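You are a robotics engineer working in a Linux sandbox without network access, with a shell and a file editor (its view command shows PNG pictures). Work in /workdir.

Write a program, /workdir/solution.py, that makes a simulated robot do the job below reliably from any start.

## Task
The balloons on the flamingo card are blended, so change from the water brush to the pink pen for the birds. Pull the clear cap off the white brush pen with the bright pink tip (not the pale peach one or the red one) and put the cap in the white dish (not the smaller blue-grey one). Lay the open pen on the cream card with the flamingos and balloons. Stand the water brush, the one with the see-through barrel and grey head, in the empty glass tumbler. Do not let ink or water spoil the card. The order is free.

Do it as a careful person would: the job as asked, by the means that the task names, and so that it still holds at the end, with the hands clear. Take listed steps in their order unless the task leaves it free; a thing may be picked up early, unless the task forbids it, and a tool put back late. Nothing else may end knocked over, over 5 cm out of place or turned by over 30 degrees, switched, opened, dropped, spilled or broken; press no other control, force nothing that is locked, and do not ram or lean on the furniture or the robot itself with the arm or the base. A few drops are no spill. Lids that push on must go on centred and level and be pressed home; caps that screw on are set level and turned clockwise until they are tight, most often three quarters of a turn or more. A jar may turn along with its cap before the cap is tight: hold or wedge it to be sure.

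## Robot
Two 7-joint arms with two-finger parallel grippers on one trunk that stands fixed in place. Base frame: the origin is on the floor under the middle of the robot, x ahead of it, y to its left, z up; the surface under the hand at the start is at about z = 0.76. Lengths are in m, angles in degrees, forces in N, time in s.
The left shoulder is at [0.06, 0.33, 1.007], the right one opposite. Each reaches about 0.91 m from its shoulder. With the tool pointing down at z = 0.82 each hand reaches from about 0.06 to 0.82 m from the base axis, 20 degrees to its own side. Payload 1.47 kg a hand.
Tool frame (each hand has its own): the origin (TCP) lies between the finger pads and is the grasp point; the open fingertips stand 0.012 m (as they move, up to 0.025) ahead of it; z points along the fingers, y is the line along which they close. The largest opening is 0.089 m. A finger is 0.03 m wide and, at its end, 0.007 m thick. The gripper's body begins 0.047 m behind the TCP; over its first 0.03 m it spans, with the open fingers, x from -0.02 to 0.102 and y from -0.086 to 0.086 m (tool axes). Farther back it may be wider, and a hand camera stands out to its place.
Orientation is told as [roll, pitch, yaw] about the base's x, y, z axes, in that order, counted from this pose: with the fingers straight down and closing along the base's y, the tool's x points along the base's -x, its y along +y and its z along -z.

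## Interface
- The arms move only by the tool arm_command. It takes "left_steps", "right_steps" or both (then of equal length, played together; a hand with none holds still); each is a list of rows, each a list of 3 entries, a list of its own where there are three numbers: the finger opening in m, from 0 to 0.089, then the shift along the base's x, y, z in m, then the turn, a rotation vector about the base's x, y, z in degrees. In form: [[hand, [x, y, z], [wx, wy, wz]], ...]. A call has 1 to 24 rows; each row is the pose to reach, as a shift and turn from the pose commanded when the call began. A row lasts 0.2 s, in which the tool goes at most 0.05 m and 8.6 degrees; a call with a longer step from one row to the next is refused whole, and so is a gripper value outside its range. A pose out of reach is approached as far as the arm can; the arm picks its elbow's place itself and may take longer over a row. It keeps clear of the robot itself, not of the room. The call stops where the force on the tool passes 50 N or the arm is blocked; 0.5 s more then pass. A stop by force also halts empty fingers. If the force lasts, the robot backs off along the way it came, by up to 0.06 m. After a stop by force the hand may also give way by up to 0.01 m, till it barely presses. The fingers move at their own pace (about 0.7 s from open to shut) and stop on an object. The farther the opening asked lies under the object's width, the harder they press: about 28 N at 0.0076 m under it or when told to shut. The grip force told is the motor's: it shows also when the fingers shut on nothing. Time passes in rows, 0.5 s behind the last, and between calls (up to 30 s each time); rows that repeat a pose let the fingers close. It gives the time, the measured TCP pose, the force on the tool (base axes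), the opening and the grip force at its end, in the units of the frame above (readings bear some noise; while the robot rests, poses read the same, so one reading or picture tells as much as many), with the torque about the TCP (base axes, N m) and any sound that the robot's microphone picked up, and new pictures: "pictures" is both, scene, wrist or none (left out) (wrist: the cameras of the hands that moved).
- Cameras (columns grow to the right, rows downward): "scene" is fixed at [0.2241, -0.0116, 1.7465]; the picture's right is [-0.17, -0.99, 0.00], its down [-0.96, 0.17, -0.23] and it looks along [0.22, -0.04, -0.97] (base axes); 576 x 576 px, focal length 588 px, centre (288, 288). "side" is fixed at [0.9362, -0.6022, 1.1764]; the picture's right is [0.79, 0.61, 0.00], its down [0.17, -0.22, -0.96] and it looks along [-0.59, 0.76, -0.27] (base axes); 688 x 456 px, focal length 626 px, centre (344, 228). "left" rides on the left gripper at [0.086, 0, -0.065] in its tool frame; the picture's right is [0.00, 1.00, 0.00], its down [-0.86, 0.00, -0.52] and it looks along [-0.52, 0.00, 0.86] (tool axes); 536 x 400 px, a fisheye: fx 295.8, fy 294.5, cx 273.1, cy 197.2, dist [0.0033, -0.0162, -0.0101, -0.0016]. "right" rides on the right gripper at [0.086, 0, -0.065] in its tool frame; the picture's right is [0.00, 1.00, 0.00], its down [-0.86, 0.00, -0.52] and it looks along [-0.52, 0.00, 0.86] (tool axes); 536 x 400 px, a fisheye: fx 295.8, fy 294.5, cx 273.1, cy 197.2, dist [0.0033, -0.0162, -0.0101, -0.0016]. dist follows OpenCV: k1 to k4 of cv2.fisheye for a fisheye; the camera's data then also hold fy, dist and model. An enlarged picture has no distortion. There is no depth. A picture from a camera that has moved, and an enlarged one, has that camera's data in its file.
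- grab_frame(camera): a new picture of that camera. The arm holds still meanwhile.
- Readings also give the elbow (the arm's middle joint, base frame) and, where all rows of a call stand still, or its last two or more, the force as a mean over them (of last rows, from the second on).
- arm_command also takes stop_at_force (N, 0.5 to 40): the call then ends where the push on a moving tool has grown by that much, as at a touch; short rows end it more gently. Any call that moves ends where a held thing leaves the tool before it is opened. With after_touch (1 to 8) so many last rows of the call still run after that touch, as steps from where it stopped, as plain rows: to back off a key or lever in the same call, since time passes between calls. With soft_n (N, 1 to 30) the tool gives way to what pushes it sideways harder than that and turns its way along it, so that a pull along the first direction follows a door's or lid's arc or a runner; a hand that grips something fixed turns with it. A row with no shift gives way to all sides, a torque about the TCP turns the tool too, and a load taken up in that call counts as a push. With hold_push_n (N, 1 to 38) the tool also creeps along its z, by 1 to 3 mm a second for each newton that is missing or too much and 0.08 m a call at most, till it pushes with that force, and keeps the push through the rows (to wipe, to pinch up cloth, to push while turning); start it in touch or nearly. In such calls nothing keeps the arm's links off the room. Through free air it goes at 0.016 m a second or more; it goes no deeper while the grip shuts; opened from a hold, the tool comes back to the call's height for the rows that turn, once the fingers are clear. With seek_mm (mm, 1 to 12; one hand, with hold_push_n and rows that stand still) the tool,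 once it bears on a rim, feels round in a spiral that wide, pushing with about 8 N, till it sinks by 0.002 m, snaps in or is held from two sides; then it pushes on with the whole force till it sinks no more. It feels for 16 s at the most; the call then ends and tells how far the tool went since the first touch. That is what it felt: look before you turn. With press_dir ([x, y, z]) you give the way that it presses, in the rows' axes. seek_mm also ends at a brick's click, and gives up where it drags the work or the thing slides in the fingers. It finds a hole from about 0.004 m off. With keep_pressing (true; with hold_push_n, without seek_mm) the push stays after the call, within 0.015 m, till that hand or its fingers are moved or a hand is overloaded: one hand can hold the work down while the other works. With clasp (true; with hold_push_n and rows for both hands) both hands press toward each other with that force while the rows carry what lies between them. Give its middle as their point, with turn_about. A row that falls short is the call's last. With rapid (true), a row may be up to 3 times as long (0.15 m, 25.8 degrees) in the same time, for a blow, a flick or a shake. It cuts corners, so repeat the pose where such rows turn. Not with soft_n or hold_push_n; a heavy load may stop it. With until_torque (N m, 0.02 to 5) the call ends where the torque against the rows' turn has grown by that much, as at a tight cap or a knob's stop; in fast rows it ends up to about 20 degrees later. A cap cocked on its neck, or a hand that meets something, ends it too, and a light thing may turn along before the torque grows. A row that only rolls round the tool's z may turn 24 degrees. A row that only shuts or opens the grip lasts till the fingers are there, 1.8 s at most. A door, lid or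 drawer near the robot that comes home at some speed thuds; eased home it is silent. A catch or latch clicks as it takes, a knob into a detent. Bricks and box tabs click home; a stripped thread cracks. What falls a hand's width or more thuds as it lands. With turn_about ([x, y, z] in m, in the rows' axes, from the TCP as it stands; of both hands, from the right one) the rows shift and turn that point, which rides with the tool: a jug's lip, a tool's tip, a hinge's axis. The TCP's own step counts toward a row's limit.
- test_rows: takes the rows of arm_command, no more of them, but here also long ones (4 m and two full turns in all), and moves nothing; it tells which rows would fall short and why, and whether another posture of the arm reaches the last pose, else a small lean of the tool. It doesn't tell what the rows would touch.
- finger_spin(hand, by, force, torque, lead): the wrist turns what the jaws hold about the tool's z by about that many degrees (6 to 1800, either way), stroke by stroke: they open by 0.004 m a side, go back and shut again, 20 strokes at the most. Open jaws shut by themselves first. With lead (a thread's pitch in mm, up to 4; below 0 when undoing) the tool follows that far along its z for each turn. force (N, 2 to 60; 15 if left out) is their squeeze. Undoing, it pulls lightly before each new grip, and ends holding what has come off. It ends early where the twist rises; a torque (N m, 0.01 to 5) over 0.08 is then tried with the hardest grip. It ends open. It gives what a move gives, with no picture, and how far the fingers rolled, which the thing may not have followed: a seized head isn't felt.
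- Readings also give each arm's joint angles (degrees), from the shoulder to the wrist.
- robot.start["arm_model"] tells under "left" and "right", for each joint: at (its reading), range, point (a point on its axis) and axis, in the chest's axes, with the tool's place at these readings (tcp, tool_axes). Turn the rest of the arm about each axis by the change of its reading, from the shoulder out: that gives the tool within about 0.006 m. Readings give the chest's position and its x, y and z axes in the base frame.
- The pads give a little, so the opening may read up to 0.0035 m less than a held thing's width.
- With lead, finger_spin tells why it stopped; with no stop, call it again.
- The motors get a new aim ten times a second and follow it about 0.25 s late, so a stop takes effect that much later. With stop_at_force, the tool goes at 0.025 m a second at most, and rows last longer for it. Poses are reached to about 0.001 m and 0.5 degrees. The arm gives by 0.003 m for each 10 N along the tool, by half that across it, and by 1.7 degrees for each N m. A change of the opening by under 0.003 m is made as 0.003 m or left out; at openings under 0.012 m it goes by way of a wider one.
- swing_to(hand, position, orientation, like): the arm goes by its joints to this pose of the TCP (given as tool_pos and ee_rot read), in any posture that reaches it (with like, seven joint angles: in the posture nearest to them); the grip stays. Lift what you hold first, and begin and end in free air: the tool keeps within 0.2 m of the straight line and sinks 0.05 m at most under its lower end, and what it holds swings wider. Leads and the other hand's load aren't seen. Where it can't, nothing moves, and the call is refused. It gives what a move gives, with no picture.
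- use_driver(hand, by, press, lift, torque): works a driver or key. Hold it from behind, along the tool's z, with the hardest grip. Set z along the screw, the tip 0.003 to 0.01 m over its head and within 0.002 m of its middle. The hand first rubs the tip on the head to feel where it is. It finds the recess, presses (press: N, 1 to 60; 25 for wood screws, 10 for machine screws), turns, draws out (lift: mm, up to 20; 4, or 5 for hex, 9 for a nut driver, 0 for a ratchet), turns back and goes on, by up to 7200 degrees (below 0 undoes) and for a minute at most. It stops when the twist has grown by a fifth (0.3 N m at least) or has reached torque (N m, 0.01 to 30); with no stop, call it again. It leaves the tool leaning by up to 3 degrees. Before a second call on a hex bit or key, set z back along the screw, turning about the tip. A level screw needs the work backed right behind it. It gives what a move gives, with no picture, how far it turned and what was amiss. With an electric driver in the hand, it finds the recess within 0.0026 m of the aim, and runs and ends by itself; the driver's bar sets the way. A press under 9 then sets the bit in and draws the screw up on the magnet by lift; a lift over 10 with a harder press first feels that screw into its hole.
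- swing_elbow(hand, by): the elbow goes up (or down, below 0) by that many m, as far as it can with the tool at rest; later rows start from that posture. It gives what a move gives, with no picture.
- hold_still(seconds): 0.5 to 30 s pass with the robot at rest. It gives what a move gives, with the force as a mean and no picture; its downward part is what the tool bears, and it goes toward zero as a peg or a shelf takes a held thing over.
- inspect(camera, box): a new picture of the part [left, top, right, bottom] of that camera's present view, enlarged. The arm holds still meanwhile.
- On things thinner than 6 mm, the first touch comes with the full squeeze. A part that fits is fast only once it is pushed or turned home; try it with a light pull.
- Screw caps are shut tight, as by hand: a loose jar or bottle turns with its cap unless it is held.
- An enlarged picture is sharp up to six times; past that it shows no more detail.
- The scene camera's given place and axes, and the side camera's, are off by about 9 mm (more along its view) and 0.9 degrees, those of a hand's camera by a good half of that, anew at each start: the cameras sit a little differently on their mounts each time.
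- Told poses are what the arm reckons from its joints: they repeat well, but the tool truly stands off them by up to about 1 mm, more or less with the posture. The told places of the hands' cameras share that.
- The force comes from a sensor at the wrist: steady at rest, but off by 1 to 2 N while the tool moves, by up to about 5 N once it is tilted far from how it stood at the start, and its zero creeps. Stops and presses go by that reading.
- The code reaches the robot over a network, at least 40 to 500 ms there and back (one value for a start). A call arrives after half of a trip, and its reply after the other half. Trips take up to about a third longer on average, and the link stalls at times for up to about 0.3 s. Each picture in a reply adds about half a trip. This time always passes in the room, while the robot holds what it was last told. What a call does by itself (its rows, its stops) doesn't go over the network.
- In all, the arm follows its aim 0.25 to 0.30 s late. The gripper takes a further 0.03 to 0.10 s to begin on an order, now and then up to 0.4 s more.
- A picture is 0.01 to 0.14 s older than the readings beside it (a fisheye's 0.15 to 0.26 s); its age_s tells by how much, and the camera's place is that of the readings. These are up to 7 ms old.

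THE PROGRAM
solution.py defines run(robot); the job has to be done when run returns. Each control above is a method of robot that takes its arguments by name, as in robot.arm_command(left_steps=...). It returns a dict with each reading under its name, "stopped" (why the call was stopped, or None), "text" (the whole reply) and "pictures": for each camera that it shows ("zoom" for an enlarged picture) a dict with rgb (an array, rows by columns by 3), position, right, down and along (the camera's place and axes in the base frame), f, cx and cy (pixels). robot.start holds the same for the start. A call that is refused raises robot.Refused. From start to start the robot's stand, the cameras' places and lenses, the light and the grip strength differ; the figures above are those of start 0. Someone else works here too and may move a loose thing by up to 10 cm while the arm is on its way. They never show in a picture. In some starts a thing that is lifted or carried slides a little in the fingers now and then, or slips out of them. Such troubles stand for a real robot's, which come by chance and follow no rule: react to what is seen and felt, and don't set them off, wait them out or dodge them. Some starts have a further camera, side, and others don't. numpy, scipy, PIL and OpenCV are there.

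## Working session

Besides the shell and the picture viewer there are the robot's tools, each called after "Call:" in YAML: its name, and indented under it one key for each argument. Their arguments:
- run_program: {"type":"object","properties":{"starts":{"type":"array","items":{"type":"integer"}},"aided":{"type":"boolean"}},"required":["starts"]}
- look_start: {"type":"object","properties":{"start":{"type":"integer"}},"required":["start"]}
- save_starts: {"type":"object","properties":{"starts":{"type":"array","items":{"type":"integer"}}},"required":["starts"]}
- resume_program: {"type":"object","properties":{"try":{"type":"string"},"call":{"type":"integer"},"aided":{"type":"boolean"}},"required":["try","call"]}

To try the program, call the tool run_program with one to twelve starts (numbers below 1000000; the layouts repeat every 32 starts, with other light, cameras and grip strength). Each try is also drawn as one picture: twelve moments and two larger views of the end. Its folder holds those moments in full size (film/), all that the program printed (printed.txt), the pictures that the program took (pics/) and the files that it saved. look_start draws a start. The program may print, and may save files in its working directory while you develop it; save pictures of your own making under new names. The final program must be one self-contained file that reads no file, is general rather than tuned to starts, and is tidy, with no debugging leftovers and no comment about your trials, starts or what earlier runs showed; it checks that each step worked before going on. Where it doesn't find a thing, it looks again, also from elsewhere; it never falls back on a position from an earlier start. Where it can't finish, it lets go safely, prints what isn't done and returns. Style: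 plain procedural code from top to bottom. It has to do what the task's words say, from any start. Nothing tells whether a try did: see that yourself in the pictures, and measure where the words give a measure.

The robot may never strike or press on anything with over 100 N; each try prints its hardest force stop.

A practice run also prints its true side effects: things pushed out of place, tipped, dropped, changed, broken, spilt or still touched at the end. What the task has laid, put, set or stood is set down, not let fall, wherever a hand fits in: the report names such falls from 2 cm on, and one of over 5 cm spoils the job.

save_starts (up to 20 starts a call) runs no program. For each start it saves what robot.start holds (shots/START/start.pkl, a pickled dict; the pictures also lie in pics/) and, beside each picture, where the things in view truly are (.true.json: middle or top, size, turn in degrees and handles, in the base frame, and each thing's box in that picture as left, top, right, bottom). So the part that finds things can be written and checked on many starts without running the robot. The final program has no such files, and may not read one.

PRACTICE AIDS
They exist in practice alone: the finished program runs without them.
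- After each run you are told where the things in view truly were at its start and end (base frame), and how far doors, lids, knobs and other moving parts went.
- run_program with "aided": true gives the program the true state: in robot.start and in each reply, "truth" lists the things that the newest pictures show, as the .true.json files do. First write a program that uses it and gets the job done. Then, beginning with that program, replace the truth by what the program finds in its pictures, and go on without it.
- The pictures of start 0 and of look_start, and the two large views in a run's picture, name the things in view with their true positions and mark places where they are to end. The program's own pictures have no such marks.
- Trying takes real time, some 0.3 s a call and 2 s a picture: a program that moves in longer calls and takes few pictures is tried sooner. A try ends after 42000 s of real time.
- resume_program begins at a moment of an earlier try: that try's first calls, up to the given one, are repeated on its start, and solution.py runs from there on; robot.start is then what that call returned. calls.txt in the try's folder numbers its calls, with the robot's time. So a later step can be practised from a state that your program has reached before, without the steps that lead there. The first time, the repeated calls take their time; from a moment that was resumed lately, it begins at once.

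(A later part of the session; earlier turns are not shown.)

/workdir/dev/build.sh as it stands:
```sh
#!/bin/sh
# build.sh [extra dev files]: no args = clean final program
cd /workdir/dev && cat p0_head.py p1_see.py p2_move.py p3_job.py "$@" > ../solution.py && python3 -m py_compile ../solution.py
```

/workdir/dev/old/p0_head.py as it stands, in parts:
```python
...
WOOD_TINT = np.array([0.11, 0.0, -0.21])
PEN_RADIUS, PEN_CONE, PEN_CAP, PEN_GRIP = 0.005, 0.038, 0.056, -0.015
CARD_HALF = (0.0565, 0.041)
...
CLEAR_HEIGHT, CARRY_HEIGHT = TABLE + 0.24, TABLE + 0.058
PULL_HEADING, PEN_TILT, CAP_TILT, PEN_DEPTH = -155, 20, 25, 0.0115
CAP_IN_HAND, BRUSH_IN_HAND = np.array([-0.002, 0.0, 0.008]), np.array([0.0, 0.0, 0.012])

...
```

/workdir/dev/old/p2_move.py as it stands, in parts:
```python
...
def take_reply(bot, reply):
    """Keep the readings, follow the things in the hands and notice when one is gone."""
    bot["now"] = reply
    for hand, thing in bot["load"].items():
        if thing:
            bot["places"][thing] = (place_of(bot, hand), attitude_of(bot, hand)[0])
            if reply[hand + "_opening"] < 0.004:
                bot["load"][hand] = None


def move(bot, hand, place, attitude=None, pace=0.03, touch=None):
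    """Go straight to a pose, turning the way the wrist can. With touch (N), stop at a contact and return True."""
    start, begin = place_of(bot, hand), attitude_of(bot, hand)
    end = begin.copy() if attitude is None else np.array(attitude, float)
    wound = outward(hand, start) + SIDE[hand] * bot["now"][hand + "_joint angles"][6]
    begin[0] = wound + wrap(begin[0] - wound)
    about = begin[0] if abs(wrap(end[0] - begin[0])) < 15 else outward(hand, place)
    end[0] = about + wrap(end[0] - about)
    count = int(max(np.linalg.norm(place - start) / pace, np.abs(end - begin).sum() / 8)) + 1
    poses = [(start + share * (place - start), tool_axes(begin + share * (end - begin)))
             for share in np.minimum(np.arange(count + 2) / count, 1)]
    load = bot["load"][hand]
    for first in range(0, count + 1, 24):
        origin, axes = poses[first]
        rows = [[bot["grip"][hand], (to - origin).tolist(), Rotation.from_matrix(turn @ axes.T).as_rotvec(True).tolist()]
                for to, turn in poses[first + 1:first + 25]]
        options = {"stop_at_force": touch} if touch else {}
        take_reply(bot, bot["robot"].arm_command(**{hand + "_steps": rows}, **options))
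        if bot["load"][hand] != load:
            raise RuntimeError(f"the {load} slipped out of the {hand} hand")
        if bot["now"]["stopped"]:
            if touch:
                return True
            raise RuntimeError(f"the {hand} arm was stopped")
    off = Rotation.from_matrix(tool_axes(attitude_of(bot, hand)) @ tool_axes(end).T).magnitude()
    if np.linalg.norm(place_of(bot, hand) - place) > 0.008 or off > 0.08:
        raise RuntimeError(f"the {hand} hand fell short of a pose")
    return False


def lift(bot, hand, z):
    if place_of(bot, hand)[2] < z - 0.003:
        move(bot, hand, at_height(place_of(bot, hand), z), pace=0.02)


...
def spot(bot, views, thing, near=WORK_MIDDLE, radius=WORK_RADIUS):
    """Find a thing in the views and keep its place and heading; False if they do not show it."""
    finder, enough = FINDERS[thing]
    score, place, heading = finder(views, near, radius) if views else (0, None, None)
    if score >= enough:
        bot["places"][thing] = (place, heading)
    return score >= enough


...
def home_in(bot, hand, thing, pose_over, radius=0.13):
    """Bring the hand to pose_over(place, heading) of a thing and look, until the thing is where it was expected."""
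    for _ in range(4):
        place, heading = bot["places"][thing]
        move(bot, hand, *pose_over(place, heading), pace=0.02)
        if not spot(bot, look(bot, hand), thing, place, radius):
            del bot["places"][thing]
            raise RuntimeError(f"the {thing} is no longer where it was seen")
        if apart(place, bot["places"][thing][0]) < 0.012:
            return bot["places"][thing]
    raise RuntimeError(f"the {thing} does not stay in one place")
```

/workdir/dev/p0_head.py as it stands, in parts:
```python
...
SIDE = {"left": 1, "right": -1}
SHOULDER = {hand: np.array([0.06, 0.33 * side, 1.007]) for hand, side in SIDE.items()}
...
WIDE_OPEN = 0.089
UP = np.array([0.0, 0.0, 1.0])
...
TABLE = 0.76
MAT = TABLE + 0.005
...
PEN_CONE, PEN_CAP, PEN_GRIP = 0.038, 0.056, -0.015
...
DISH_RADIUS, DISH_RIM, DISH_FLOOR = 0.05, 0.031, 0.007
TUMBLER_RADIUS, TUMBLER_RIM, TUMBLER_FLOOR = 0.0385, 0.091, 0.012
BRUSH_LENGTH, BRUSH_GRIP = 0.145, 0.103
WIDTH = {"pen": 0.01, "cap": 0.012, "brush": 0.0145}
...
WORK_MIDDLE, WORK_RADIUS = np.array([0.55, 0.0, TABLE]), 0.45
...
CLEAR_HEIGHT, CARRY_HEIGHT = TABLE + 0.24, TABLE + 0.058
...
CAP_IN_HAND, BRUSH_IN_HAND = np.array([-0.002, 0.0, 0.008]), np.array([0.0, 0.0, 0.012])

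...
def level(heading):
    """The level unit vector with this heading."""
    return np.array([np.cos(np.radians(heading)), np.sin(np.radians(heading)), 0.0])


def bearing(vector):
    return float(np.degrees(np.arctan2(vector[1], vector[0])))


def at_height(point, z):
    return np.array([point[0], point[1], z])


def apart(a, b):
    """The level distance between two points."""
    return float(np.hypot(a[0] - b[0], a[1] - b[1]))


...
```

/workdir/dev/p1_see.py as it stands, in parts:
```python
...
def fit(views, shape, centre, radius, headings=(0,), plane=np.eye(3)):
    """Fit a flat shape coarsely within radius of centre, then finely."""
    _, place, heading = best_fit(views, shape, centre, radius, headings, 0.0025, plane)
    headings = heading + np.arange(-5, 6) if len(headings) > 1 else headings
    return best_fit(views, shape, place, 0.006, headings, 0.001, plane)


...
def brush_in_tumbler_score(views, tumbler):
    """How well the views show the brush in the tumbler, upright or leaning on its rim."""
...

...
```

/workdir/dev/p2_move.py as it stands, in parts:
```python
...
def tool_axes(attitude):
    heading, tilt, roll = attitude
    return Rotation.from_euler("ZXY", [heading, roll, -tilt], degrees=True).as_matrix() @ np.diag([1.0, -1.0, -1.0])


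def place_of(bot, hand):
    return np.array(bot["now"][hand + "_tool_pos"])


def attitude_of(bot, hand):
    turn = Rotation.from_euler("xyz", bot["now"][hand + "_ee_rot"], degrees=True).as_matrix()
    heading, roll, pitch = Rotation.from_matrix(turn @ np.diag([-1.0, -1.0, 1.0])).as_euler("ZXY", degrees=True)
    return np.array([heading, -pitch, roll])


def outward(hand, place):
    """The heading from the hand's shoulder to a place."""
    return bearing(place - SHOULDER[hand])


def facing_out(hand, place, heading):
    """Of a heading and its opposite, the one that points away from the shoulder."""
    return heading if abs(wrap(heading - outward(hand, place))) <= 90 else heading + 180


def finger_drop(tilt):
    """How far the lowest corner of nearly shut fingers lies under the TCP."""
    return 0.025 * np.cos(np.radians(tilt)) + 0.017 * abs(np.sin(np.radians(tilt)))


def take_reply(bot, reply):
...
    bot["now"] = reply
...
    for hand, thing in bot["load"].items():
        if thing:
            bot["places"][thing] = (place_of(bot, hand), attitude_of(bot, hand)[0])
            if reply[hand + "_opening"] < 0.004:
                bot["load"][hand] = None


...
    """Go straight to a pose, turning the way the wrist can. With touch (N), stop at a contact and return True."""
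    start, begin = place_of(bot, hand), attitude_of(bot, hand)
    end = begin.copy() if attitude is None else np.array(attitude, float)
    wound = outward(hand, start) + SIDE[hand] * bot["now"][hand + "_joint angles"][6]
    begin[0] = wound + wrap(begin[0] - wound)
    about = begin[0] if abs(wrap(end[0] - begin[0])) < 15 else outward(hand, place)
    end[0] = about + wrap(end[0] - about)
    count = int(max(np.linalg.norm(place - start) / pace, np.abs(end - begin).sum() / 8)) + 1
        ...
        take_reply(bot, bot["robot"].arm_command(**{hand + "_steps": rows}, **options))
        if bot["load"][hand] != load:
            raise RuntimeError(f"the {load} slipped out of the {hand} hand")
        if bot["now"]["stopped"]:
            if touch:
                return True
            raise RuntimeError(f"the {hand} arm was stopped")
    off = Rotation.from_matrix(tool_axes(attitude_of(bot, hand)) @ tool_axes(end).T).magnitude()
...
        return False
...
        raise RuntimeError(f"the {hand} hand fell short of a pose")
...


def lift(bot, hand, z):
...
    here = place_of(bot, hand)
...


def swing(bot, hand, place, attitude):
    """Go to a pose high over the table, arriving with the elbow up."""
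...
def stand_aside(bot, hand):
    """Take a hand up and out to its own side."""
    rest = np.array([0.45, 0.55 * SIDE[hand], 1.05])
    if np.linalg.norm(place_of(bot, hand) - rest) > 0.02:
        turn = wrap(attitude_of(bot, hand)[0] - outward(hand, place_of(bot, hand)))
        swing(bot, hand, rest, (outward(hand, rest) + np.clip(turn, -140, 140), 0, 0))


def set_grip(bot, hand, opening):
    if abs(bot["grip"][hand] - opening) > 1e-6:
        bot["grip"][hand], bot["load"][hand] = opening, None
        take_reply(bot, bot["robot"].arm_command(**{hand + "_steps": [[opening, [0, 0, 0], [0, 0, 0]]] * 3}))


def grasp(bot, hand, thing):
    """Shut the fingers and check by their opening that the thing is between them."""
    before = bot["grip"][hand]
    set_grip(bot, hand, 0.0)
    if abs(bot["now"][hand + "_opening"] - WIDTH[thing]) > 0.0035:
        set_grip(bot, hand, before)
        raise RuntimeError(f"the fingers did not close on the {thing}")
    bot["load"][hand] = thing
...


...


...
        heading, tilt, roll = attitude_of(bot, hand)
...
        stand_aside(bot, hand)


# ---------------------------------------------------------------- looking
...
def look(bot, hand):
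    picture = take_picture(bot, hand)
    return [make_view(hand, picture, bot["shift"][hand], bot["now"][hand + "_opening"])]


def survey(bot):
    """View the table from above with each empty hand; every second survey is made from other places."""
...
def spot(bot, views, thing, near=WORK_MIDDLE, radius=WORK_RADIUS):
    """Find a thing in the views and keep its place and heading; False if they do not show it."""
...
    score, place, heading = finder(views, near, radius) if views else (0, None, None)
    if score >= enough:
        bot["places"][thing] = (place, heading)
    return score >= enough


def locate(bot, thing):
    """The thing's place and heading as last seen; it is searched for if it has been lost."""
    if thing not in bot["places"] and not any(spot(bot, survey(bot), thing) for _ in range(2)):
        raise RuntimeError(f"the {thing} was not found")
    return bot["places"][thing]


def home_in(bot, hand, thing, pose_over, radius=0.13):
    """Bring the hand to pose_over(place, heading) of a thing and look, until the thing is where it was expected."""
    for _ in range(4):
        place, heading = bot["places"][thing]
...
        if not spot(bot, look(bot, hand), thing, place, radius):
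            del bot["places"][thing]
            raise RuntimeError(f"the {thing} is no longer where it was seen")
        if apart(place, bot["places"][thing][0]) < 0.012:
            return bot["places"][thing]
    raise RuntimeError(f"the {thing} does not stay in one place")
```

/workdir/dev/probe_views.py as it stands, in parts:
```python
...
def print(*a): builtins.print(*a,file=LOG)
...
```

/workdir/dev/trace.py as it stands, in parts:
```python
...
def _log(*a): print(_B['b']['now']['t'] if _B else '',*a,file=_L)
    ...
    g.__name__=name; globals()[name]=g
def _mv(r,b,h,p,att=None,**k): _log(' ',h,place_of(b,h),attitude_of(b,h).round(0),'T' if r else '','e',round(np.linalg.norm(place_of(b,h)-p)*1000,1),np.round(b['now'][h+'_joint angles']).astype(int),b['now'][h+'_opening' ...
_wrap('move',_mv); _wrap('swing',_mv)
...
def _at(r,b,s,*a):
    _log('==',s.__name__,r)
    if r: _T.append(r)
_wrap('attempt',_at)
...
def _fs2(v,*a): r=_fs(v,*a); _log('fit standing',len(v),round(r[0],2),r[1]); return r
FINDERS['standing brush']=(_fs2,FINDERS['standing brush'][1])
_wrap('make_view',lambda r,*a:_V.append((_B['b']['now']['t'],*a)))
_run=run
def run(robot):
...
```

```bash
cd /workdir && mkdir -p dev/old && cp dev/p[0-3]_*.py dev/old/ && python3 - <<'EOF'
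import re
def sub(path, old, new):
    s=open(path).read(); assert s.count(old)==1,(path,old,s.count(old)); open(path,'w').write(s.replace(old,new))
p0,p1,p2='dev/p0_head.py','dev/p1_see.py','dev/p2_move.py'
sub(p0,"PULL_HEADING, PEN_TILT, CAP_TILT, PEN_DEPTH = -155, 20, 25, 0.0115\n",
"PULL_HEADING, STRIP_HEADING, PEN_TILT, CAP_TILT, PEN_DEPTH = -155, -60, 20, 25, 0.0115\n")
s=open(p1).read(); i=s.index('FINDERS = ')
open(p1,'w').write(s[:i]+'''# For each thing: its finder, and the score that counts as seen in a survey and in a single close look.
FINDERS = {"pen": (find_pen, 0.86, 0.84), "cap": (find_cap, 0.8, 0.8), "card": (find_card, 0.68, 0.63),
           "dish": (find_dish, 0.68, 0.52), "tumbler": (find_tumbler, 0.78, 0.75),
           "standing brush": (find_standing_brush, 0.78, 0.7), "lying brush": (find_lying_brush, 0.75, 0.75)}


''')
sub(p2,'''    """Keep the readings, follow the things in the hands and notice when one is gone."""
    bot["now"] = reply
''','''    """Keep the readings, listen for the cap, follow the things in the hands and notice when one is gone."""
    bot["now"] = reply
    bot["uncapped"] |= "pop" in str(reply.get("heard"))
''')
sub(p2,'def move(bot, hand, place, attitude=None, pace=0.03, touch=None):','def move(bot, hand, place, attitude=None, pace=0.02, touch=None, again=True):')
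sub(p2,'''    if np.linalg.norm(place_of(bot, hand) - place) > 0.008 or off > 0.08:
        raise RuntimeError(f"the {hand} hand fell short of a pose")
    return False
''','''    if np.linalg.norm(place_of(bot, hand) - place) < 0.006 and off < 0.08:
        return False
    if not again:
        raise RuntimeError(f"the {hand} hand fell short of a pose")
    return move(bot, hand, place, end, pace, touch, again=False)
''')
sub(p2,'''    if place_of(bot, hand)[2] < z - 0.003:
        move(bot, hand, at_height(place_of(bot, hand), z), pace=0.02)
''','''    """Go up to a height, drawing in toward the shoulder where the arm is nearly stretched."""
    here = place_of(bot, hand)
    if here[2] < z - 0.003:
        inward = np.clip(apart(here, SHOULDER[hand]) - 0.7, 0, (z - here[2]) / 2)
        move(bot, hand, at_height(here - inward * level(outward(hand, here)), z))
''')
sub(p2,'''    finder, enough = FINDERS[thing]
''','''    finder, in_survey, close_up = FINDERS[thing]
    enough = in_survey if len(views) > 1 else close_up
''')
sub(p2,"move(bot, hand, *pose_over(place, heading), pace=0.02)","move(bot, hand, *pose_over(place, heading))")
sub(p2,'''    bot["load"][hand] = thing

''','''    bot["load"][hand] = thing
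    bot["taken from"][hand] = (place_of(bot, hand), attitude_of(bot, hand) * [1, 1, 0])


def put_down(bot, hand, place, attitude):
    """Carry what the hand holds to a place, lower it until it touches, let go and rise again."""
    lift(bot, hand, max(place[2], TABLE + 0.038) + 0.02)
    move(bot, hand, at_height(place, place_of(bot, hand)[2]), attitude)
    move(bot, hand, at_height(place, TABLE + 0.018), attitude, pace=0.005, touch=3)
    set_grip(bot, hand, WIDTH[bot["load"][hand]] + 0.007)
    lift(bot, hand, place_of(bot, hand)[2] + 0.08)


def clear_hands(bot):
    """Take the empty hands out of the way; one that leans sideways first backs out along its fingers."""
    for hand in (hand for hand in ("right", "left") if not bot["load"][hand]):
        heading, tilt, roll = attitude_of(bot, hand)
        if abs(roll) > 10 and place_of(bot, hand)[2] < CLEAR_HEIGHT - 0.1:
            move(bot, hand, place_of(bot, hand) - 0.12 * tool_axes((heading, tilt, roll))[:, 2])
        stand_aside(bot, hand)

''')
EOF
cat > dev/p3_job.py <<'EOF'
# ---------------------------------------------------------------- the job

def pick_up_lying(bot, hand, thing, along, attitude_for, seen_as=None):
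    """Pinch a thing that lies flat, at this distance from its middle along its heading."""
    def pose_over(place, heading):
        return at_height(place + along * level(heading), TABLE + 0.12), attitude_for(place, heading)

    over, attitude = pose_over(*locate(bot, seen_as or thing))
    swing(bot, hand, at_height(over, CLEAR_HEIGHT), attitude)
    set_grip(bot, hand, 0.045)
    over, attitude = pose_over(*home_in(bot, hand, seen_as or thing, pose_over))
    set_grip(bot, hand, WIDTH[thing] + 0.016)
    bottom = TABLE + finger_drop(attitude[1])
    on_card = "card" in bot["places"] and apart(over, bot["places"]["card"][0]) < 0.075
    move(bot, hand, at_height(over, bottom + 0.04), attitude)
    if move(bot, hand, at_height(over, bottom + (0.0065 if on_card else -0.008)), attitude, pace=0.003, touch=3):
        if place_of(bot, hand)[2] > bottom + 0.011:
            raise RuntimeError(f"something keeps the fingers from the {thing}")
        move(bot, hand, place_of(bot, hand) + 0.001 * UP, attitude)
    grasp(bot, hand, thing)
    move(bot, hand, at_height(over, CARRY_HEIGHT), attitude, pace=0.01)


def brush_attitude(place):
    """The right hand's attitude for holding the upright brush by its head, with the camera seeing the barrel."""
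    return outward("right", place) + 145, -20, 0


def pick_up_standing_brush(bot):
    """Take the brush by its head: a squeeze on the barrel would press water out."""
    def pose_over(place, _):
        return at_height(place, MAT + BRUSH_LENGTH + 0.05), brush_attitude(place)

    set_grip(bot, "right", 0.05)
    foot, _ = home_in(bot, "right", "standing brush", pose_over, radius=0.03)
    attitude = brush_attitude(foot)
    grip = foot + BRUSH_GRIP * UP - tool_axes(attitude) @ BRUSH_IN_HAND
    move(bot, "right", grip + 0.075 * UP, attitude)
    move(bot, "right", grip, attitude)
    grasp(bot, "right", "brush")
    move(bot, "right", grip + (TUMBLER_RIM + 0.016) * UP, attitude)


def raise_fallen_brush(bot):
    """Take the lying brush by its head and tip the hand till the brush hangs upright."""
    stand_aside(bot, "left")
    pick_up_lying(bot, "right", "brush", BRUSH_GRIP - BRUSH_LENGTH / 2, lambda _, heading: (heading, 0, 0), "lying brush")
    lift(bot, "right", CLEAR_HEIGHT)
    heading = outward("right", bot["places"]["tumbler"][0]) + 60
    move(bot, "right", place_of(bot, "right"), (heading, 0, 0))
    move(bot, "right", place_of(bot, "right"), (heading, 85, 0))


def brush_is_in_tumbler(bot):
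    """Look into the tumbler, from a second side if need be."""
    tumbler, _ = locate(bot, "tumbler")
    for turn in (0, -60):
        swing(bot, "right", at_height(tumbler, CLEAR_HEIGHT), np.add(brush_attitude(tumbler), (turn, 0, 0)))
        views = look(bot, "right")
        if spot(bot, views, "tumbler", tumbler, 0.13) and brush_in_tumbler_score(views, bot["places"]["tumbler"][0]) > 0.55:
            return True
    return False


def stand_brush_in_tumbler(bot):
    if not bot["load"]["right"]:
        if "brush" in bot["places"] and brush_is_in_tumbler(bot):
            return
        views = survey(bot)
        for thing in ("tumbler", "dish", "card", "pen"):
            spot(bot, views, thing)
        locate(bot, "tumbler")
        if spot(bot, views, "standing brush"):
            pick_up_standing_brush(bot)
        elif spot(bot, views, "lying brush"):
            raise_fallen_brush(bot)
        else:
            raise RuntimeError("the water brush was not found")
    attitude = attitude_of(bot, "right")
    floor = TABLE + TUMBLER_FLOOR + BRUSH_GRIP - (tool_axes(attitude) @ BRUSH_IN_HAND)[2]

    def pose_over(place, _):
        return at_height(place - tool_axes(attitude) @ BRUSH_IN_HAND, floor + TUMBLER_RIM + 0.009), attitude

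    tumbler = locate(bot, "tumbler")
    if attitude[1] < 45:
        tumbler = home_in(bot, "right", "tumbler", pose_over)
    over, _ = pose_over(*tumbler)
    move(bot, "right", over, attitude)
    if not move(bot, "right", at_height(over, floor + 0.015), attitude, pace=0.005, touch=4):
        move(bot, "right", at_height(over, floor - 0.012), attitude, pace=0.002, touch=3)
    if place_of(bot, "right")[2] > floor + 0.04:
        move(bot, "right", over, attitude, pace=0.01)
        del bot["places"]["tumbler"]
        raise RuntimeError("the water brush did not go into the tumbler")
    set_grip(bot, "right", 0.03)
    move(bot, "right", over, attitude)
    if not brush_is_in_tumbler(bot):
        raise RuntimeError("the water brush is not seen in the tumbler")


def pull_apart(bot, axis, distance):
    """Move the hands apart along axis and return how hard the right one is then held back."""
    shares = np.minimum(np.arange(1, 9) / 6, 1)
    rows = {hand + "_steps": [[0.0, (-side * share * distance / 2 * axis).tolist(), [0, 0, 0]] for share in shares]
            for hand, side in SIDE.items()}
    take_reply(bot, bot["robot"].arm_command(**rows))
    return -np.dot(bot["now"]["right_contact_force"], axis)


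def strip_cap_off(bot, free):
    """For a cap that holds harder than the pads: the left fingertips pin the barrel to the table,
    and the right fingers, sprung over the barrel, draw the cap off by its rim."""
    put_down(bot, "left", free, (STRIP_HEADING, PEN_TILT, 0))
    if not spot(bot, look(bot, "left"), "pen", free, 0.06):
        raise RuntimeError("the pen is not seen where it was laid")
    pen, heading = bot["places"]["pen"]
    axis, left, right = level(heading), (heading, 45, 0), (heading, -20, 0)
    pin = at_height(pen - 0.06 * axis, TABLE + WIDTH["pen"] + finger_drop(left[1]))
    set_grip(bot, "left", 0.0)
    move(bot, "left", pin + 0.015 * UP, left)
    if not move(bot, "left", pin - 0.007 * UP, left, pace=0.003, touch=3):
        raise RuntimeError("the fingertips missed the barrel")
    swing(bot, "right", at_height(pen + 0.1 * axis, CLEAR_HEIGHT), right)
    set_grip(bot, "right", 0.007)
    bottom = TABLE + finger_drop(right[1])
    move(bot, "right", at_height(pen + 0.03 * axis, bottom + 0.04), right)
    take_reply(bot, bot["robot"].arm_command(left_steps=[[0.0, [0, 0, 0], [0, 0, 0]]] * 8, hold_push_n=30,
                                             press_dir=[0, 0, -1], keep_pressing=True))
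    score, pen, _ = fit(look(bot, "right"), pen_tip_shape, pen, 0.012, [heading])
    if score < 0.75:
        raise RuntimeError("the pen's pink tip is not seen under the right hand")
    move(bot, "right", at_height(pen + 0.008 * axis, bottom + 0.012), right)
    steps = [-0.001 * k * UP for k in range(1, 12)] + [0.002 * k * axis - 0.011 * UP for k in range(1, 37)]
    for first, done in ((0, np.zeros(3)), (24, steps[23])):
        rows = [[0.007, (step - done).tolist(), [0, 0, 0]] for step in steps[first:first + 24]]
        take_reply(bot, bot["robot"].arm_command(right_steps=rows))
        if bot["now"]["stopped"]:
            break
    if not bot["uncapped"]:
        raise RuntimeError("the cap did not come loose")
    move(bot, "right", at_height(pen + 0.08 * axis, bottom + 0.002), right, pace=0.003)


def pull_cap_off(bot):
    """Over the bare table between tumbler and dish, the left hand holds the barrel and the right one pulls the cap."""
    if bot["uncapped"]:
        return
    if bot["load"]["right"] == "cap" and bot["load"]["left"]:
        set_grip(bot, "right", 0.035)
    put_back(bot, "right")
    tumbler, dish = locate(bot, "tumbler")[0], locate(bot, "dish")[0]
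    locate(bot, "pen")
    swing(bot, "right", at_height(tumbler + [0, -0.06, 0], CLEAR_HEIGHT + 0.04), (PULL_HEADING + 180, 0, 0))
    set_grip(bot, "right", 0.035)
    if not bot["load"]["left"]:
        pick_up_lying(bot, "left", "pen", PEN_GRIP, lambda _, heading: (heading, PEN_TILT, 0))

    # The hands lean away from each other, both about the pen's axis and along it.
    axis = level(PULL_HEADING)
    left, right = (PULL_HEADING, PEN_TILT, 30), (PULL_HEADING + 180, CAP_TILT, 30)
    left_in, right_in = (tool_axes((heading, 0, roll))[:, 2] for heading, _, roll in (left, right))
    free = at_height(tumbler + 0.62 * (dish - tumbler) - [0.02, 0, 0], TABLE)
    move(bot, "left", at_height(free, CARRY_HEIGHT), left)
    middle = at_height(free, CARRY_HEIGHT) + 0.02 * left_in - PEN_GRIP * axis
    grip = middle + PEN_CAP * axis - tool_axes(right) @ CAP_IN_HAND
    move(bot, "right", grip - 0.2 * right_in + 0.06 * axis, (right[0], 10, 30), pace=0.03)
    move(bot, "right", grip - 0.12 * right_in + 0.05 * axis, right, pace=0.03)
    move(bot, "right", grip - 0.04 * right_in, right, pace=0.03)

    plane = np.array([axis, left_in])
    score, seen, turn = fit(look(bot, "right"), pen_tip_shape, middle, 0.035, range(-18, 19, 6), plane)
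    if score < 0.75 or not bot["load"]["left"]:
        raise RuntimeError("the pen's pink tip is not seen in the left hand")
    shift = seen + PEN_CONE * (level(turn)[:2] @ plane - axis) - middle
    move(bot, "right", grip + shift - 0.03 * right_in, right)
    move(bot, "right", grip + shift, right, pace=0.01)
    grasp(bot, "right", "cap")

    # Fingertips alone would slide on the barrel, so the left hand takes it deeper before the pull.
    set_grip(bot, "left", 0.024)
    move(bot, "left", middle + shift + PEN_GRIP * axis - PEN_DEPTH * left_in, left, pace=0.005)
    grasp(bot, "left", "pen")

    slack = -np.dot(bot["now"]["right_contact_force"], axis)
    if any(pull_apart(bot, axis, distance) - slack < 4 for distance in (0.03, 0.008, 0.008)):
        bot["uncapped"] |= all(bot["load"].values())
    if bot["uncapped"]:
        pull_apart(bot, axis, 0.04)
    elif bot["load"]["left"]:
        set_grip(bot, "right", 0.035)
        clear_hands(bot)
        strip_cap_off(bot, free)
    else:
        raise RuntimeError("the barrel slid out of the fingers before the cap came loose")


def lay_pen_on_card(bot):
    if not bot["load"]["left"]:
        if bot["load"]["right"]:
            raise RuntimeError("the pen is not in the hand")
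        bot["places"].pop("pen", None)
        if apart(locate(bot, "pen")[0], locate(bot, "card")[0]) < 0.022:
            return
        stand_aside(bot, "right")
        pick_up_lying(bot, "left", "pen", PEN_GRIP, lambda _, heading: (heading, PEN_TILT, 0))
    elif abs(attitude_of(bot, "left")[2]) > 10:
        away = at_height(place_of(bot, "left") + [0.08, -0.015, 0], CARRY_HEIGHT)
        move(bot, "left", away, (PULL_HEADING + 10, PEN_TILT, 0))

    # Lengthwise and centred, the pen's wet tip lies beyond the card's edge.
    def pose_over(place, heading):
        heading = facing_out("left", place, heading)
        return at_height(place + PEN_GRIP * level(heading), CARRY_HEIGHT), (heading, PEN_TILT, 0)

    card, _ = locate(bot, "card")
    move(bot, "left", place_of(bot, "left"), (outward("left", card), PEN_TILT, 0))
    card, heading = home_in(bot, "left", "card", pose_over)
    over, attitude = pose_over(card, heading)
    move(bot, "left", over, attitude)

    # The fingers stop just short of the card: a touch would drag it.
    move(bot, "left", at_height(over, MAT + finger_drop(PEN_TILT) + 0.0025), attitude, pace=0.004, touch=2.5)
    set_grip(bot, "left", 0.017)
    move(bot, "left", at_height(over, TABLE + 0.11), attitude, pace=0.01)
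    if not spot(bot, look(bot, "left"), "pen", card, 0.02):
        raise RuntimeError("the pen is not seen on the card")


def cap_is_in_dish(bot, hand):
    dish, _ = bot["places"]["dish"]
    move(bot, hand, at_height(dish, TABLE + 0.12), (attitude_of(bot, hand)[0], CAP_TILT, 0))
    near = at_height(dish, TABLE + DISH_FLOOR + 0.005)
    return fit(look(bot, hand), cap_on_white_shape, near, 0.025, range(0, 180, 10))[0] > 0.92


def put_cap_in_dish(bot):
    hand = "right" if bot["load"]["right"] == "cap" else "left"
    if not bot["load"][hand]:
        lost, _ = bot["places"].get("cap", (WORK_MIDDLE, 0))
        found = any(spot(bot, survey(bot), "cap", lost, radius) for radius in (0.2, WORK_RADIUS))
        dish, _ = locate(bot, "dish")
        stand_aside(bot, "right")
        if not found:
            swing(bot, hand, at_height(dish, CLEAR_HEIGHT), (outward(hand, dish) - 120, CAP_TILT, 0))
            if cap_is_in_dish(bot, hand):
                return
            raise RuntimeError("the cap was not found")
        pick_up_lying(bot, hand, "cap", 0, lambda place, heading: (facing_out(hand, place, heading), 0, 0))
    elif bot["load"][hand] != "cap":
        raise RuntimeError("no hand is free for the cap")
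    dish, _ = locate(bot, "dish")
    stand_aside(bot, "left" if hand == "right" else "right")
    attitude = (outward(hand, dish), CAP_TILT if hand == "right" else 0, 0)

    # The rim is crossed high enough for a cap that has slid and hangs by its end.
    def pose_over(place, _):
        return at_height(place, TABLE + 0.12), attitude

    move(bot, hand, *pose_over(dish + 0.09 * level(bearing(place_of(bot, hand) - dish)), 0))
    over, _ = pose_over(*home_in(bot, hand, "dish", pose_over))
    move(bot, hand, over, attitude)
    move(bot, hand, at_height(over, TABLE + finger_drop(attitude[1])), attitude, pace=0.004, touch=3)
    set_grip(bot, hand, 0.02)
    move(bot, hand, over, attitude, pace=0.015)
    if not cap_is_in_dish(bot, hand):
        raise RuntimeError("the cap is not seen in the dish")


def put_back(bot, hand):
    """Set whatever the hand still holds down where it was taken."""
    if bot["load"][hand]:
        put_down(bot, hand, *bot["taken from"][hand])
    clear_hands(bot)


def attempt(bot, step, *arguments):
    """Run a step; return None if it worked, else what went wrong."""
    try:
        return step(bot, *arguments)
    except (RuntimeError, bot["robot"].Refused) as trouble:
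        return str(trouble)


def run(robot):
    bot = {"robot": robot, "now": robot.start, "grip": dict.fromkeys(SIDE, WIDE_OPEN), "load": dict.fromkeys(SIDE),
           "taken from": {}, "shift": {}, "places": {}, "surveys": 0, "uncapped": False}
    undone = dict.fromkeys((stand_brush_in_tumbler, pull_cap_off, lay_pen_on_card, put_cap_in_dish), "the cap is still on")
    for step in [stand_brush_in_tumbler] * 4 + [pull_cap_off] * 4 + [lay_pen_on_card, put_cap_in_dish] * 4:
        if step in undone and (bot["uncapped"] or step in (stand_brush_in_tumbler, pull_cap_off)):
            undone[step] = attempt(bot, step)
            if undone[step] is None:
                del undone[step]
            attempt(bot, clear_hands)
    for hand in ("right", "left"):
        attempt(bot, put_back, hand)
    for step, reason in undone.items():
        print(f"Not done: {step.__name__.replace('_', ' ')} ({reason}).")
EOF
sed -i 's/^PEN_RADIUS, PEN_CONE, PEN_CAP, PEN_GRIP = 0.005, /PEN_CONE, PEN_CAP, PEN_GRIP = /' dev/p0_head.py; grep -n PEN_RADIUS dev/p*_*.py | head -3
dev/build.sh trace.py; python3 -m pyflakes solution.py 2>&1 | head
```

```text
python3.13: No module named pyflakes
```

Call:
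run_program:
  starts: [110,104,102]

```text
start 110: the program crashed; ended at 22 s after 18 calls; force stops 0; side effects: none; picture: runs/029_start110/film.png
truly, at the start (base frame, m): foxglove brush pen middle [0.434, 0.094, 0.765], turned -90.0 degrees; flamingo card middle [0.769, 0.052, 0.765], its own corners [[0.707, 0.085, 0.765], [0.718, 0.003, 0.765], [0.83, 0.019, 0.765], [0.819, 0.1, 0.765]], 100% lying open; water brush middle [0.665, -0.055, 0.813], turned -90.0 degrees; tumbler middle [0.525, -0.14, 0.806], turned -90.0 degrees; brush head middle [0.665, -0.055, 0.881], turned -90.0 degrees; pen cap middle [0.38, 0.105, 0.766], turned -90.0 degrees; bead dish middle [0.525, 0.26, 0.776], turned -90.0 degrees; blank white card middle [0.667, -0.216, 0.765], its own corners [[0.625, -0.272, 0.765], [0.707, -0.273, 0.765], [0.709, -0.16, 0.765], [0.627, -0.159, 0.765]], 100% lying open; sponge middle [0.68, -0.375, 0.776]
truly, at the end (base frame, m): foxglove brush pen middle [0.434, 0.094, 0.765], turned -90.0 degrees; flamingo card middle [0.769, 0.052, 0.765], its own corners [[0.707, 0.085, 0.765], [0.718, 0.003, 0.765], [0.83, 0.019, 0.765], [0.819, 0.1, 0.765]], 100% lying open; water brush middle [0.665, -0.055, 0.813], turned -90.0 degrees; tumbler middle [0.525, -0.14, 0.806], turned -90.0 degrees; pen cap middle [0.38, 0.105, 0.766], turned -90.0 degrees; bead dish middle [0.525, 0.26, 0.776], turned -90.0 degrees; brush head middle [0.665, -0.055, 0.881], turned -90.0 degrees; blank white card middle [0.667, -0.216, 0.765], its own corners [[0.625, -0.272, 0.765], [0.707, -0.273, 0.765], [0.709, -0.16, 0.765], [0.627, -0.159, 0.765]], 100% lying open; pen cap middle [0.686, 0.196, 0.771], turned -105.0 degrees; pen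 cap middle [0.696, 0.15, 0.771], turned -103.0 degrees; pen cap middle [0.703, 0.204, 0.771], turned 72.0 degrees; sponge middle [0.68, -0.375, 0.776]; blue card middle [0.685, 0.335, 0.76], its own corners [[0.626, 0.372, 0.76], [0.631, 0.29, 0.76], [0.744, 0.298, 0.76], [0.739, 0.38, 0.76]], 100% lying open
Traceback (most recent call last):
  File "solution.py", line 875, in run
    try: _run(robot)
         ~~~~^^^^^^^
  File "solution.py", line 835, in run
    undone[step] = attempt(bot, step)
                   ~~~~~~~^^^^^^^^^^^
  File "solution.py", line 854, in g
    try: r=f(*a,**k)
           ~^^^^^^^^
  File "solution.py", line 824, in attempt
    return step(bot, *arguments)
  File "solution.py", line 617, in stand_brush_in_tumbler
    if spot(bot, views, "standing brush"):
       ~~~~^^^^^^^^^^^^^^^^^^^^^^^^^^^^^^
  File "solution.py", line 517, in spot
    finder, in_survey, close_up = FINDERS[thing]
    ^^^^^^^^^^^^^^^^^^^^^^^^^^^
ValueError: not enough values to unpack (expected 3, got 2)

start 104: the program crashed; ended at 17 s after 18 calls; force stops 0; side effects: none; picture: runs/029_start104/film.png
truly, at the start (base frame, m): foxglove brush pen middle [0.434, 0.144, 0.765], turned -90.0 degrees; flamingo card middle [0.769, 0.102, 0.765], its own corners [[0.707, 0.135, 0.765], [0.718, 0.053, 0.765], [0.83, 0.069, 0.765], [0.819, 0.15, 0.765]], 100% lying open; water brush middle [0.665, -0.005, 0.813], turned -90.0 degrees; tumbler middle [0.525, -0.09, 0.806], turned -90.0 degrees; pen cap middle [0.38, 0.155, 0.766], turned -90.0 degrees; brush head middle [0.665, -0.005, 0.881], turned -90.0 degrees; bead dish middle [0.525, 0.31, 0.776], turned -90.0 degrees
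truly, at the end (base frame, m): foxglove brush pen middle [0.434, 0.144, 0.765], turned -90.0 degrees; flamingo card middle [0.769, 0.102, 0.765], its own corners [[0.707, 0.135, 0.765], [0.718, 0.053, 0.765], [0.83, 0.069, 0.765], [0.819, 0.15, 0.765]], 100% lying open; water brush middle [0.665, -0.005, 0.813], turned -90.0 degrees; tumbler middle [0.525, -0.09, 0.806], turned -90.0 degrees; pen cap middle [0.38, 0.155, 0.766], turned -90.0 degrees; bead dish middle [0.525, 0.31, 0.776], turned -90.0 degrees; brush head middle [0.665, -0.005, 0.881], turned -90.0 degrees; blank white card middle [0.667, -0.166, 0.765], its own corners [[0.625, -0.222, 0.765], [0.707, -0.223, 0.765], [0.709, -0.11, 0.765], [0.627, -0.109, 0.765]], 100% lying open; pen cap middle [0.686, 0.246, 0.771], turned -105.0 degrees; pen cap middle [0.696, 0.2, 0.771], turned -103.0 degrees; sponge middle [0.68, -0.325, 0.776]; pen cap middle [0.703, 0.254, 0.771], turned 72.0 degrees; blue card middle [0.685, 0.385, 0.76], its own corners [[0.626, 0.422, 0.76], [0.631, 0.34, 0.76], [0.744, 0.348, 0.76], [0.739, 0.43, 0.76]], 100% lying open
Traceback (most recent call last):
  File "solution.py", line 875, in run
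    try: _run(robot)
         ~~~~^^^^^^^
  File "solution.py", line 835, in run
    undone[step] = attempt(bot, step)
                   ~~~~~~~^^^^^^^^^^^
  File "solution.py", line 854, in g
    try: r=f(*a,**k)
           ~^^^^^^^^
  File "solution.py", line 824, in attempt
    return step(bot, *arguments)
  File "solution.py", line 617, in stand_brush_in_tumbler
    if spot(bot, views, "standing brush"):
       ~~~~^^^^^^^^^^^^^^^^^^^^^^^^^^^^^^
  File "solution.py", line 517, in spot
    finder, in_survey, close_up = FINDERS[thing]
    ^^^^^^^^^^^^^^^^^^^^^^^^^^^
ValueError: not enough values to unpack (expected 3, got 2)

start 102: the program crashed; ended at 20 s after 18 calls; force stops 0; side effects: none; picture: runs/029_start102/film.png
truly, at the start (base frame, m): foxglove brush pen middle [0.434, 0.044, 0.765], turned -90.0 degrees; flamingo card middle [0.769, 0.002, 0.765], its own corners [[0.707, 0.035, 0.765], [0.718, -0.047, 0.765], [0.83, -0.031, 0.765], [0.819, 0.05, 0.765]], 100% lying open; water brush middle [0.665, -0.105, 0.813], turned -90.0 degrees; tumbler middle [0.525, -0.19, 0.806], turned -90.0 degrees; pen cap middle [0.38, 0.055, 0.766], turned -90.0 degrees; bead dish middle [0.525, 0.21, 0.776], turned -90.0 degrees; brush head middle [0.665, -0.105, 0.881], turned -90.0 degrees; pen cap middle [0.686, 0.146, 0.771], turned -105.0 degrees; pen cap middle [0.696, 0.1, 0.771], turned -103.0 degrees; pen cap middle [0.703, 0.154, 0.771], turned 72.0 degrees
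truly, at the end (base frame, m): foxglove brush pen middle [0.434, 0.044, 0.765], turned -90.0 degrees; flamingo card middle [0.769, 0.002, 0.765], its own corners [[0.707, 0.035, 0.765], [0.718, -0.047, 0.765], [0.83, -0.031, 0.765], [0.819, 0.05, 0.765]], 100% lying open; water brush middle [0.665, -0.105, 0.813], turned -90.0 degrees; tumbler middle [0.525, -0.19, 0.806], turned -90.0 degrees; bead dish middle [0.525, 0.21, 0.776], turned -90.0 degrees; pen cap middle [0.38, 0.055, 0.766], turned -90.0 degrees; brush head middle [0.665, -0.105, 0.881], turned -90.0 degrees; blank white card middle [0.667, -0.266, 0.765], its own corners [[0.625, -0.322, 0.765], [0.707, -0.323, 0.765], [0.709, -0.21, 0.765], [0.627, -0.209, 0.765]], 100% lying open; pen cap middle [0.686, 0.146, 0.771], turned -105.0 degrees; blue card middle [0.685, 0.285, 0.76], its own corners [[0.626, 0.322, 0.76], [0.631, 0.24, 0.76], [0.744, 0.248, 0.76], [0.739, 0.33, 0.76]], 100% lying open; pen cap middle [0.703, 0.154, 0.771], turned 72.0 degrees; pen cap middle [0.696, 0.1, 0.771], turned -103.0 degrees; gift box lid middle [0.685, 0.43, 0.788], turned -94.0 degrees
Traceback (most recent call last):
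  File "solution.py", line 875, in run
    try: _run(robot)
         ~~~~^^^^^^^
  File "solution.py", line 835, in run
    undone[step] = attempt(bot, step)
                   ~~~~~~~^^^^^^^^^^^
  File "solution.py", line 854, in g
    try: r=f(*a,**k)
           ~^^^^^^^^
  File "solution.py", line 824, in attempt
    return step(bot, *arguments)
  File "solution.py", line 617, in stand_brush_in_tumbler
    if spot(bot, views, "standing brush"):
       ~~~~^^^^^^^^^^^^^^^^^^^^^^^^^^^^^^
  File "solution.py", line 517, in spot
    finder, in_survey, close_up = FINDERS[thing]
    ^^^^^^^^^^^^^^^^^^^^^^^^^^^
ValueError: not enough values to unpack (expected 3, got 2)
```

```bash
cd /workdir && python3 - <<'EOF'
s=open('dev/trace.py').read()
s=s.replace("(_fs2,FINDERS['standing brush'][1])","(_fs2,*FINDERS['standing brush'][1:])")
s=s.replace("def _mv(r,b,h,p,att=None,**k)","def _mv(r,b,h,p,*a,**k)")
s=s.replace("""    _log('==',s.__name__,r)
""","""    _log('==',s.__name__,r,'call',_N[0]); _S[_N[0]]=_pk.dumps({k:v for k,v in b.items() if k not in('robot','now')})
""")
i=s.index("_run=run")
s=s[:i]+'''_run=run; _N=[0]; _S={}; _HOOK=[]
class _Proxy:
    def __init__(s,r): s.r=r; s.start=r.start; s.Refused=r.Refused
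    def __getattr__(s,n):
        def f(**k):
            for h in _HOOK: h(s.r,n,k)
            r=getattr(s.r,n)(**k); _N[0]+=1
            if r.get('stopped') and 'as was asked' not in r['stopped'] or r.get('heard'): _log('  call',_N[0],r.get('heard'),r.get('stopped'),r.get('left_opening'),r.get('right_opening'))
            return r
        return f
def run(robot):
    try: _run(_Proxy(robot))
    finally:
        _pk.dump(_V,open('views.pkl','wb')); _pk.dump(_S,open('states.pkl','wb'))
        if _T: print(_T)
'''
open('dev/trace.py','w').write(s)
EOF
dev/build.sh trace.py
```

```text
(no output)
```

Call:
run_program:
  starts: [110]

```text
start 110: the program ran to its end; ended at 389 s after 185 calls; force stops 1, the hardest at 50 N; side effects: none; picture: runs/030_start110/film.png
truly, at the start (base frame, m): foxglove brush pen middle [0.434, 0.094, 0.765], turned -90.0 degrees; flamingo card middle [0.769, 0.052, 0.765], its own corners [[0.707, 0.085, 0.765], [0.718, 0.003, 0.765], [0.83, 0.019, 0.765], [0.819, 0.1, 0.765]], 100% lying open; water brush middle [0.665, -0.055, 0.813], turned -90.0 degrees; tumbler middle [0.525, -0.14, 0.806], turned -90.0 degrees; brush head middle [0.665, -0.055, 0.881], turned -90.0 degrees; pen cap middle [0.38, 0.105, 0.766], turned -90.0 degrees; bead dish middle [0.525, 0.26, 0.776], turned -90.0 degrees; blank white card middle [0.667, -0.216, 0.765], its own corners [[0.625, -0.272, 0.765], [0.707, -0.273, 0.765], [0.709, -0.16, 0.765], [0.627, -0.159, 0.765]], 100% lying open; sponge middle [0.68, -0.375, 0.776]
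truly, at the end (base frame, m): foxglove brush pen middle [0.771, 0.052, 0.77], turned 98.0 degrees; flamingo card middle [0.769, 0.052, 0.765], its own corners [[0.707, 0.085, 0.765], [0.718, 0.003, 0.765], [0.83, 0.019, 0.765], [0.819, 0.1, 0.765]], 100% lying open; water brush middle [0.523, -0.14, 0.82], turned -90.0 degrees; tumbler middle [0.525, -0.14, 0.806], turned -90.0 degrees; gift box lid middle [0.685, 0.48, 0.788], turned -94.0 degrees; gift box middle [0.685, 0.48, 0.776], turned -94.0 degrees; sponge middle [0.68, -0.375, 0.776]; bead dish middle [0.525, 0.26, 0.776], turned -90.0 degrees; pen cap middle [0.527, 0.26, 0.772], turned 81.0 degrees; blue card middle [0.685, 0.335, 0.76], its own corners [[0.626, 0.372, 0.76], [0.631, 0.29, 0.76], [0.744, 0.298, 0.76], [0.739, 0.38, 0.76]], 100% lying open; brush head middle [0.523, -0.14, 0.888], turned -90.0 degrees
```

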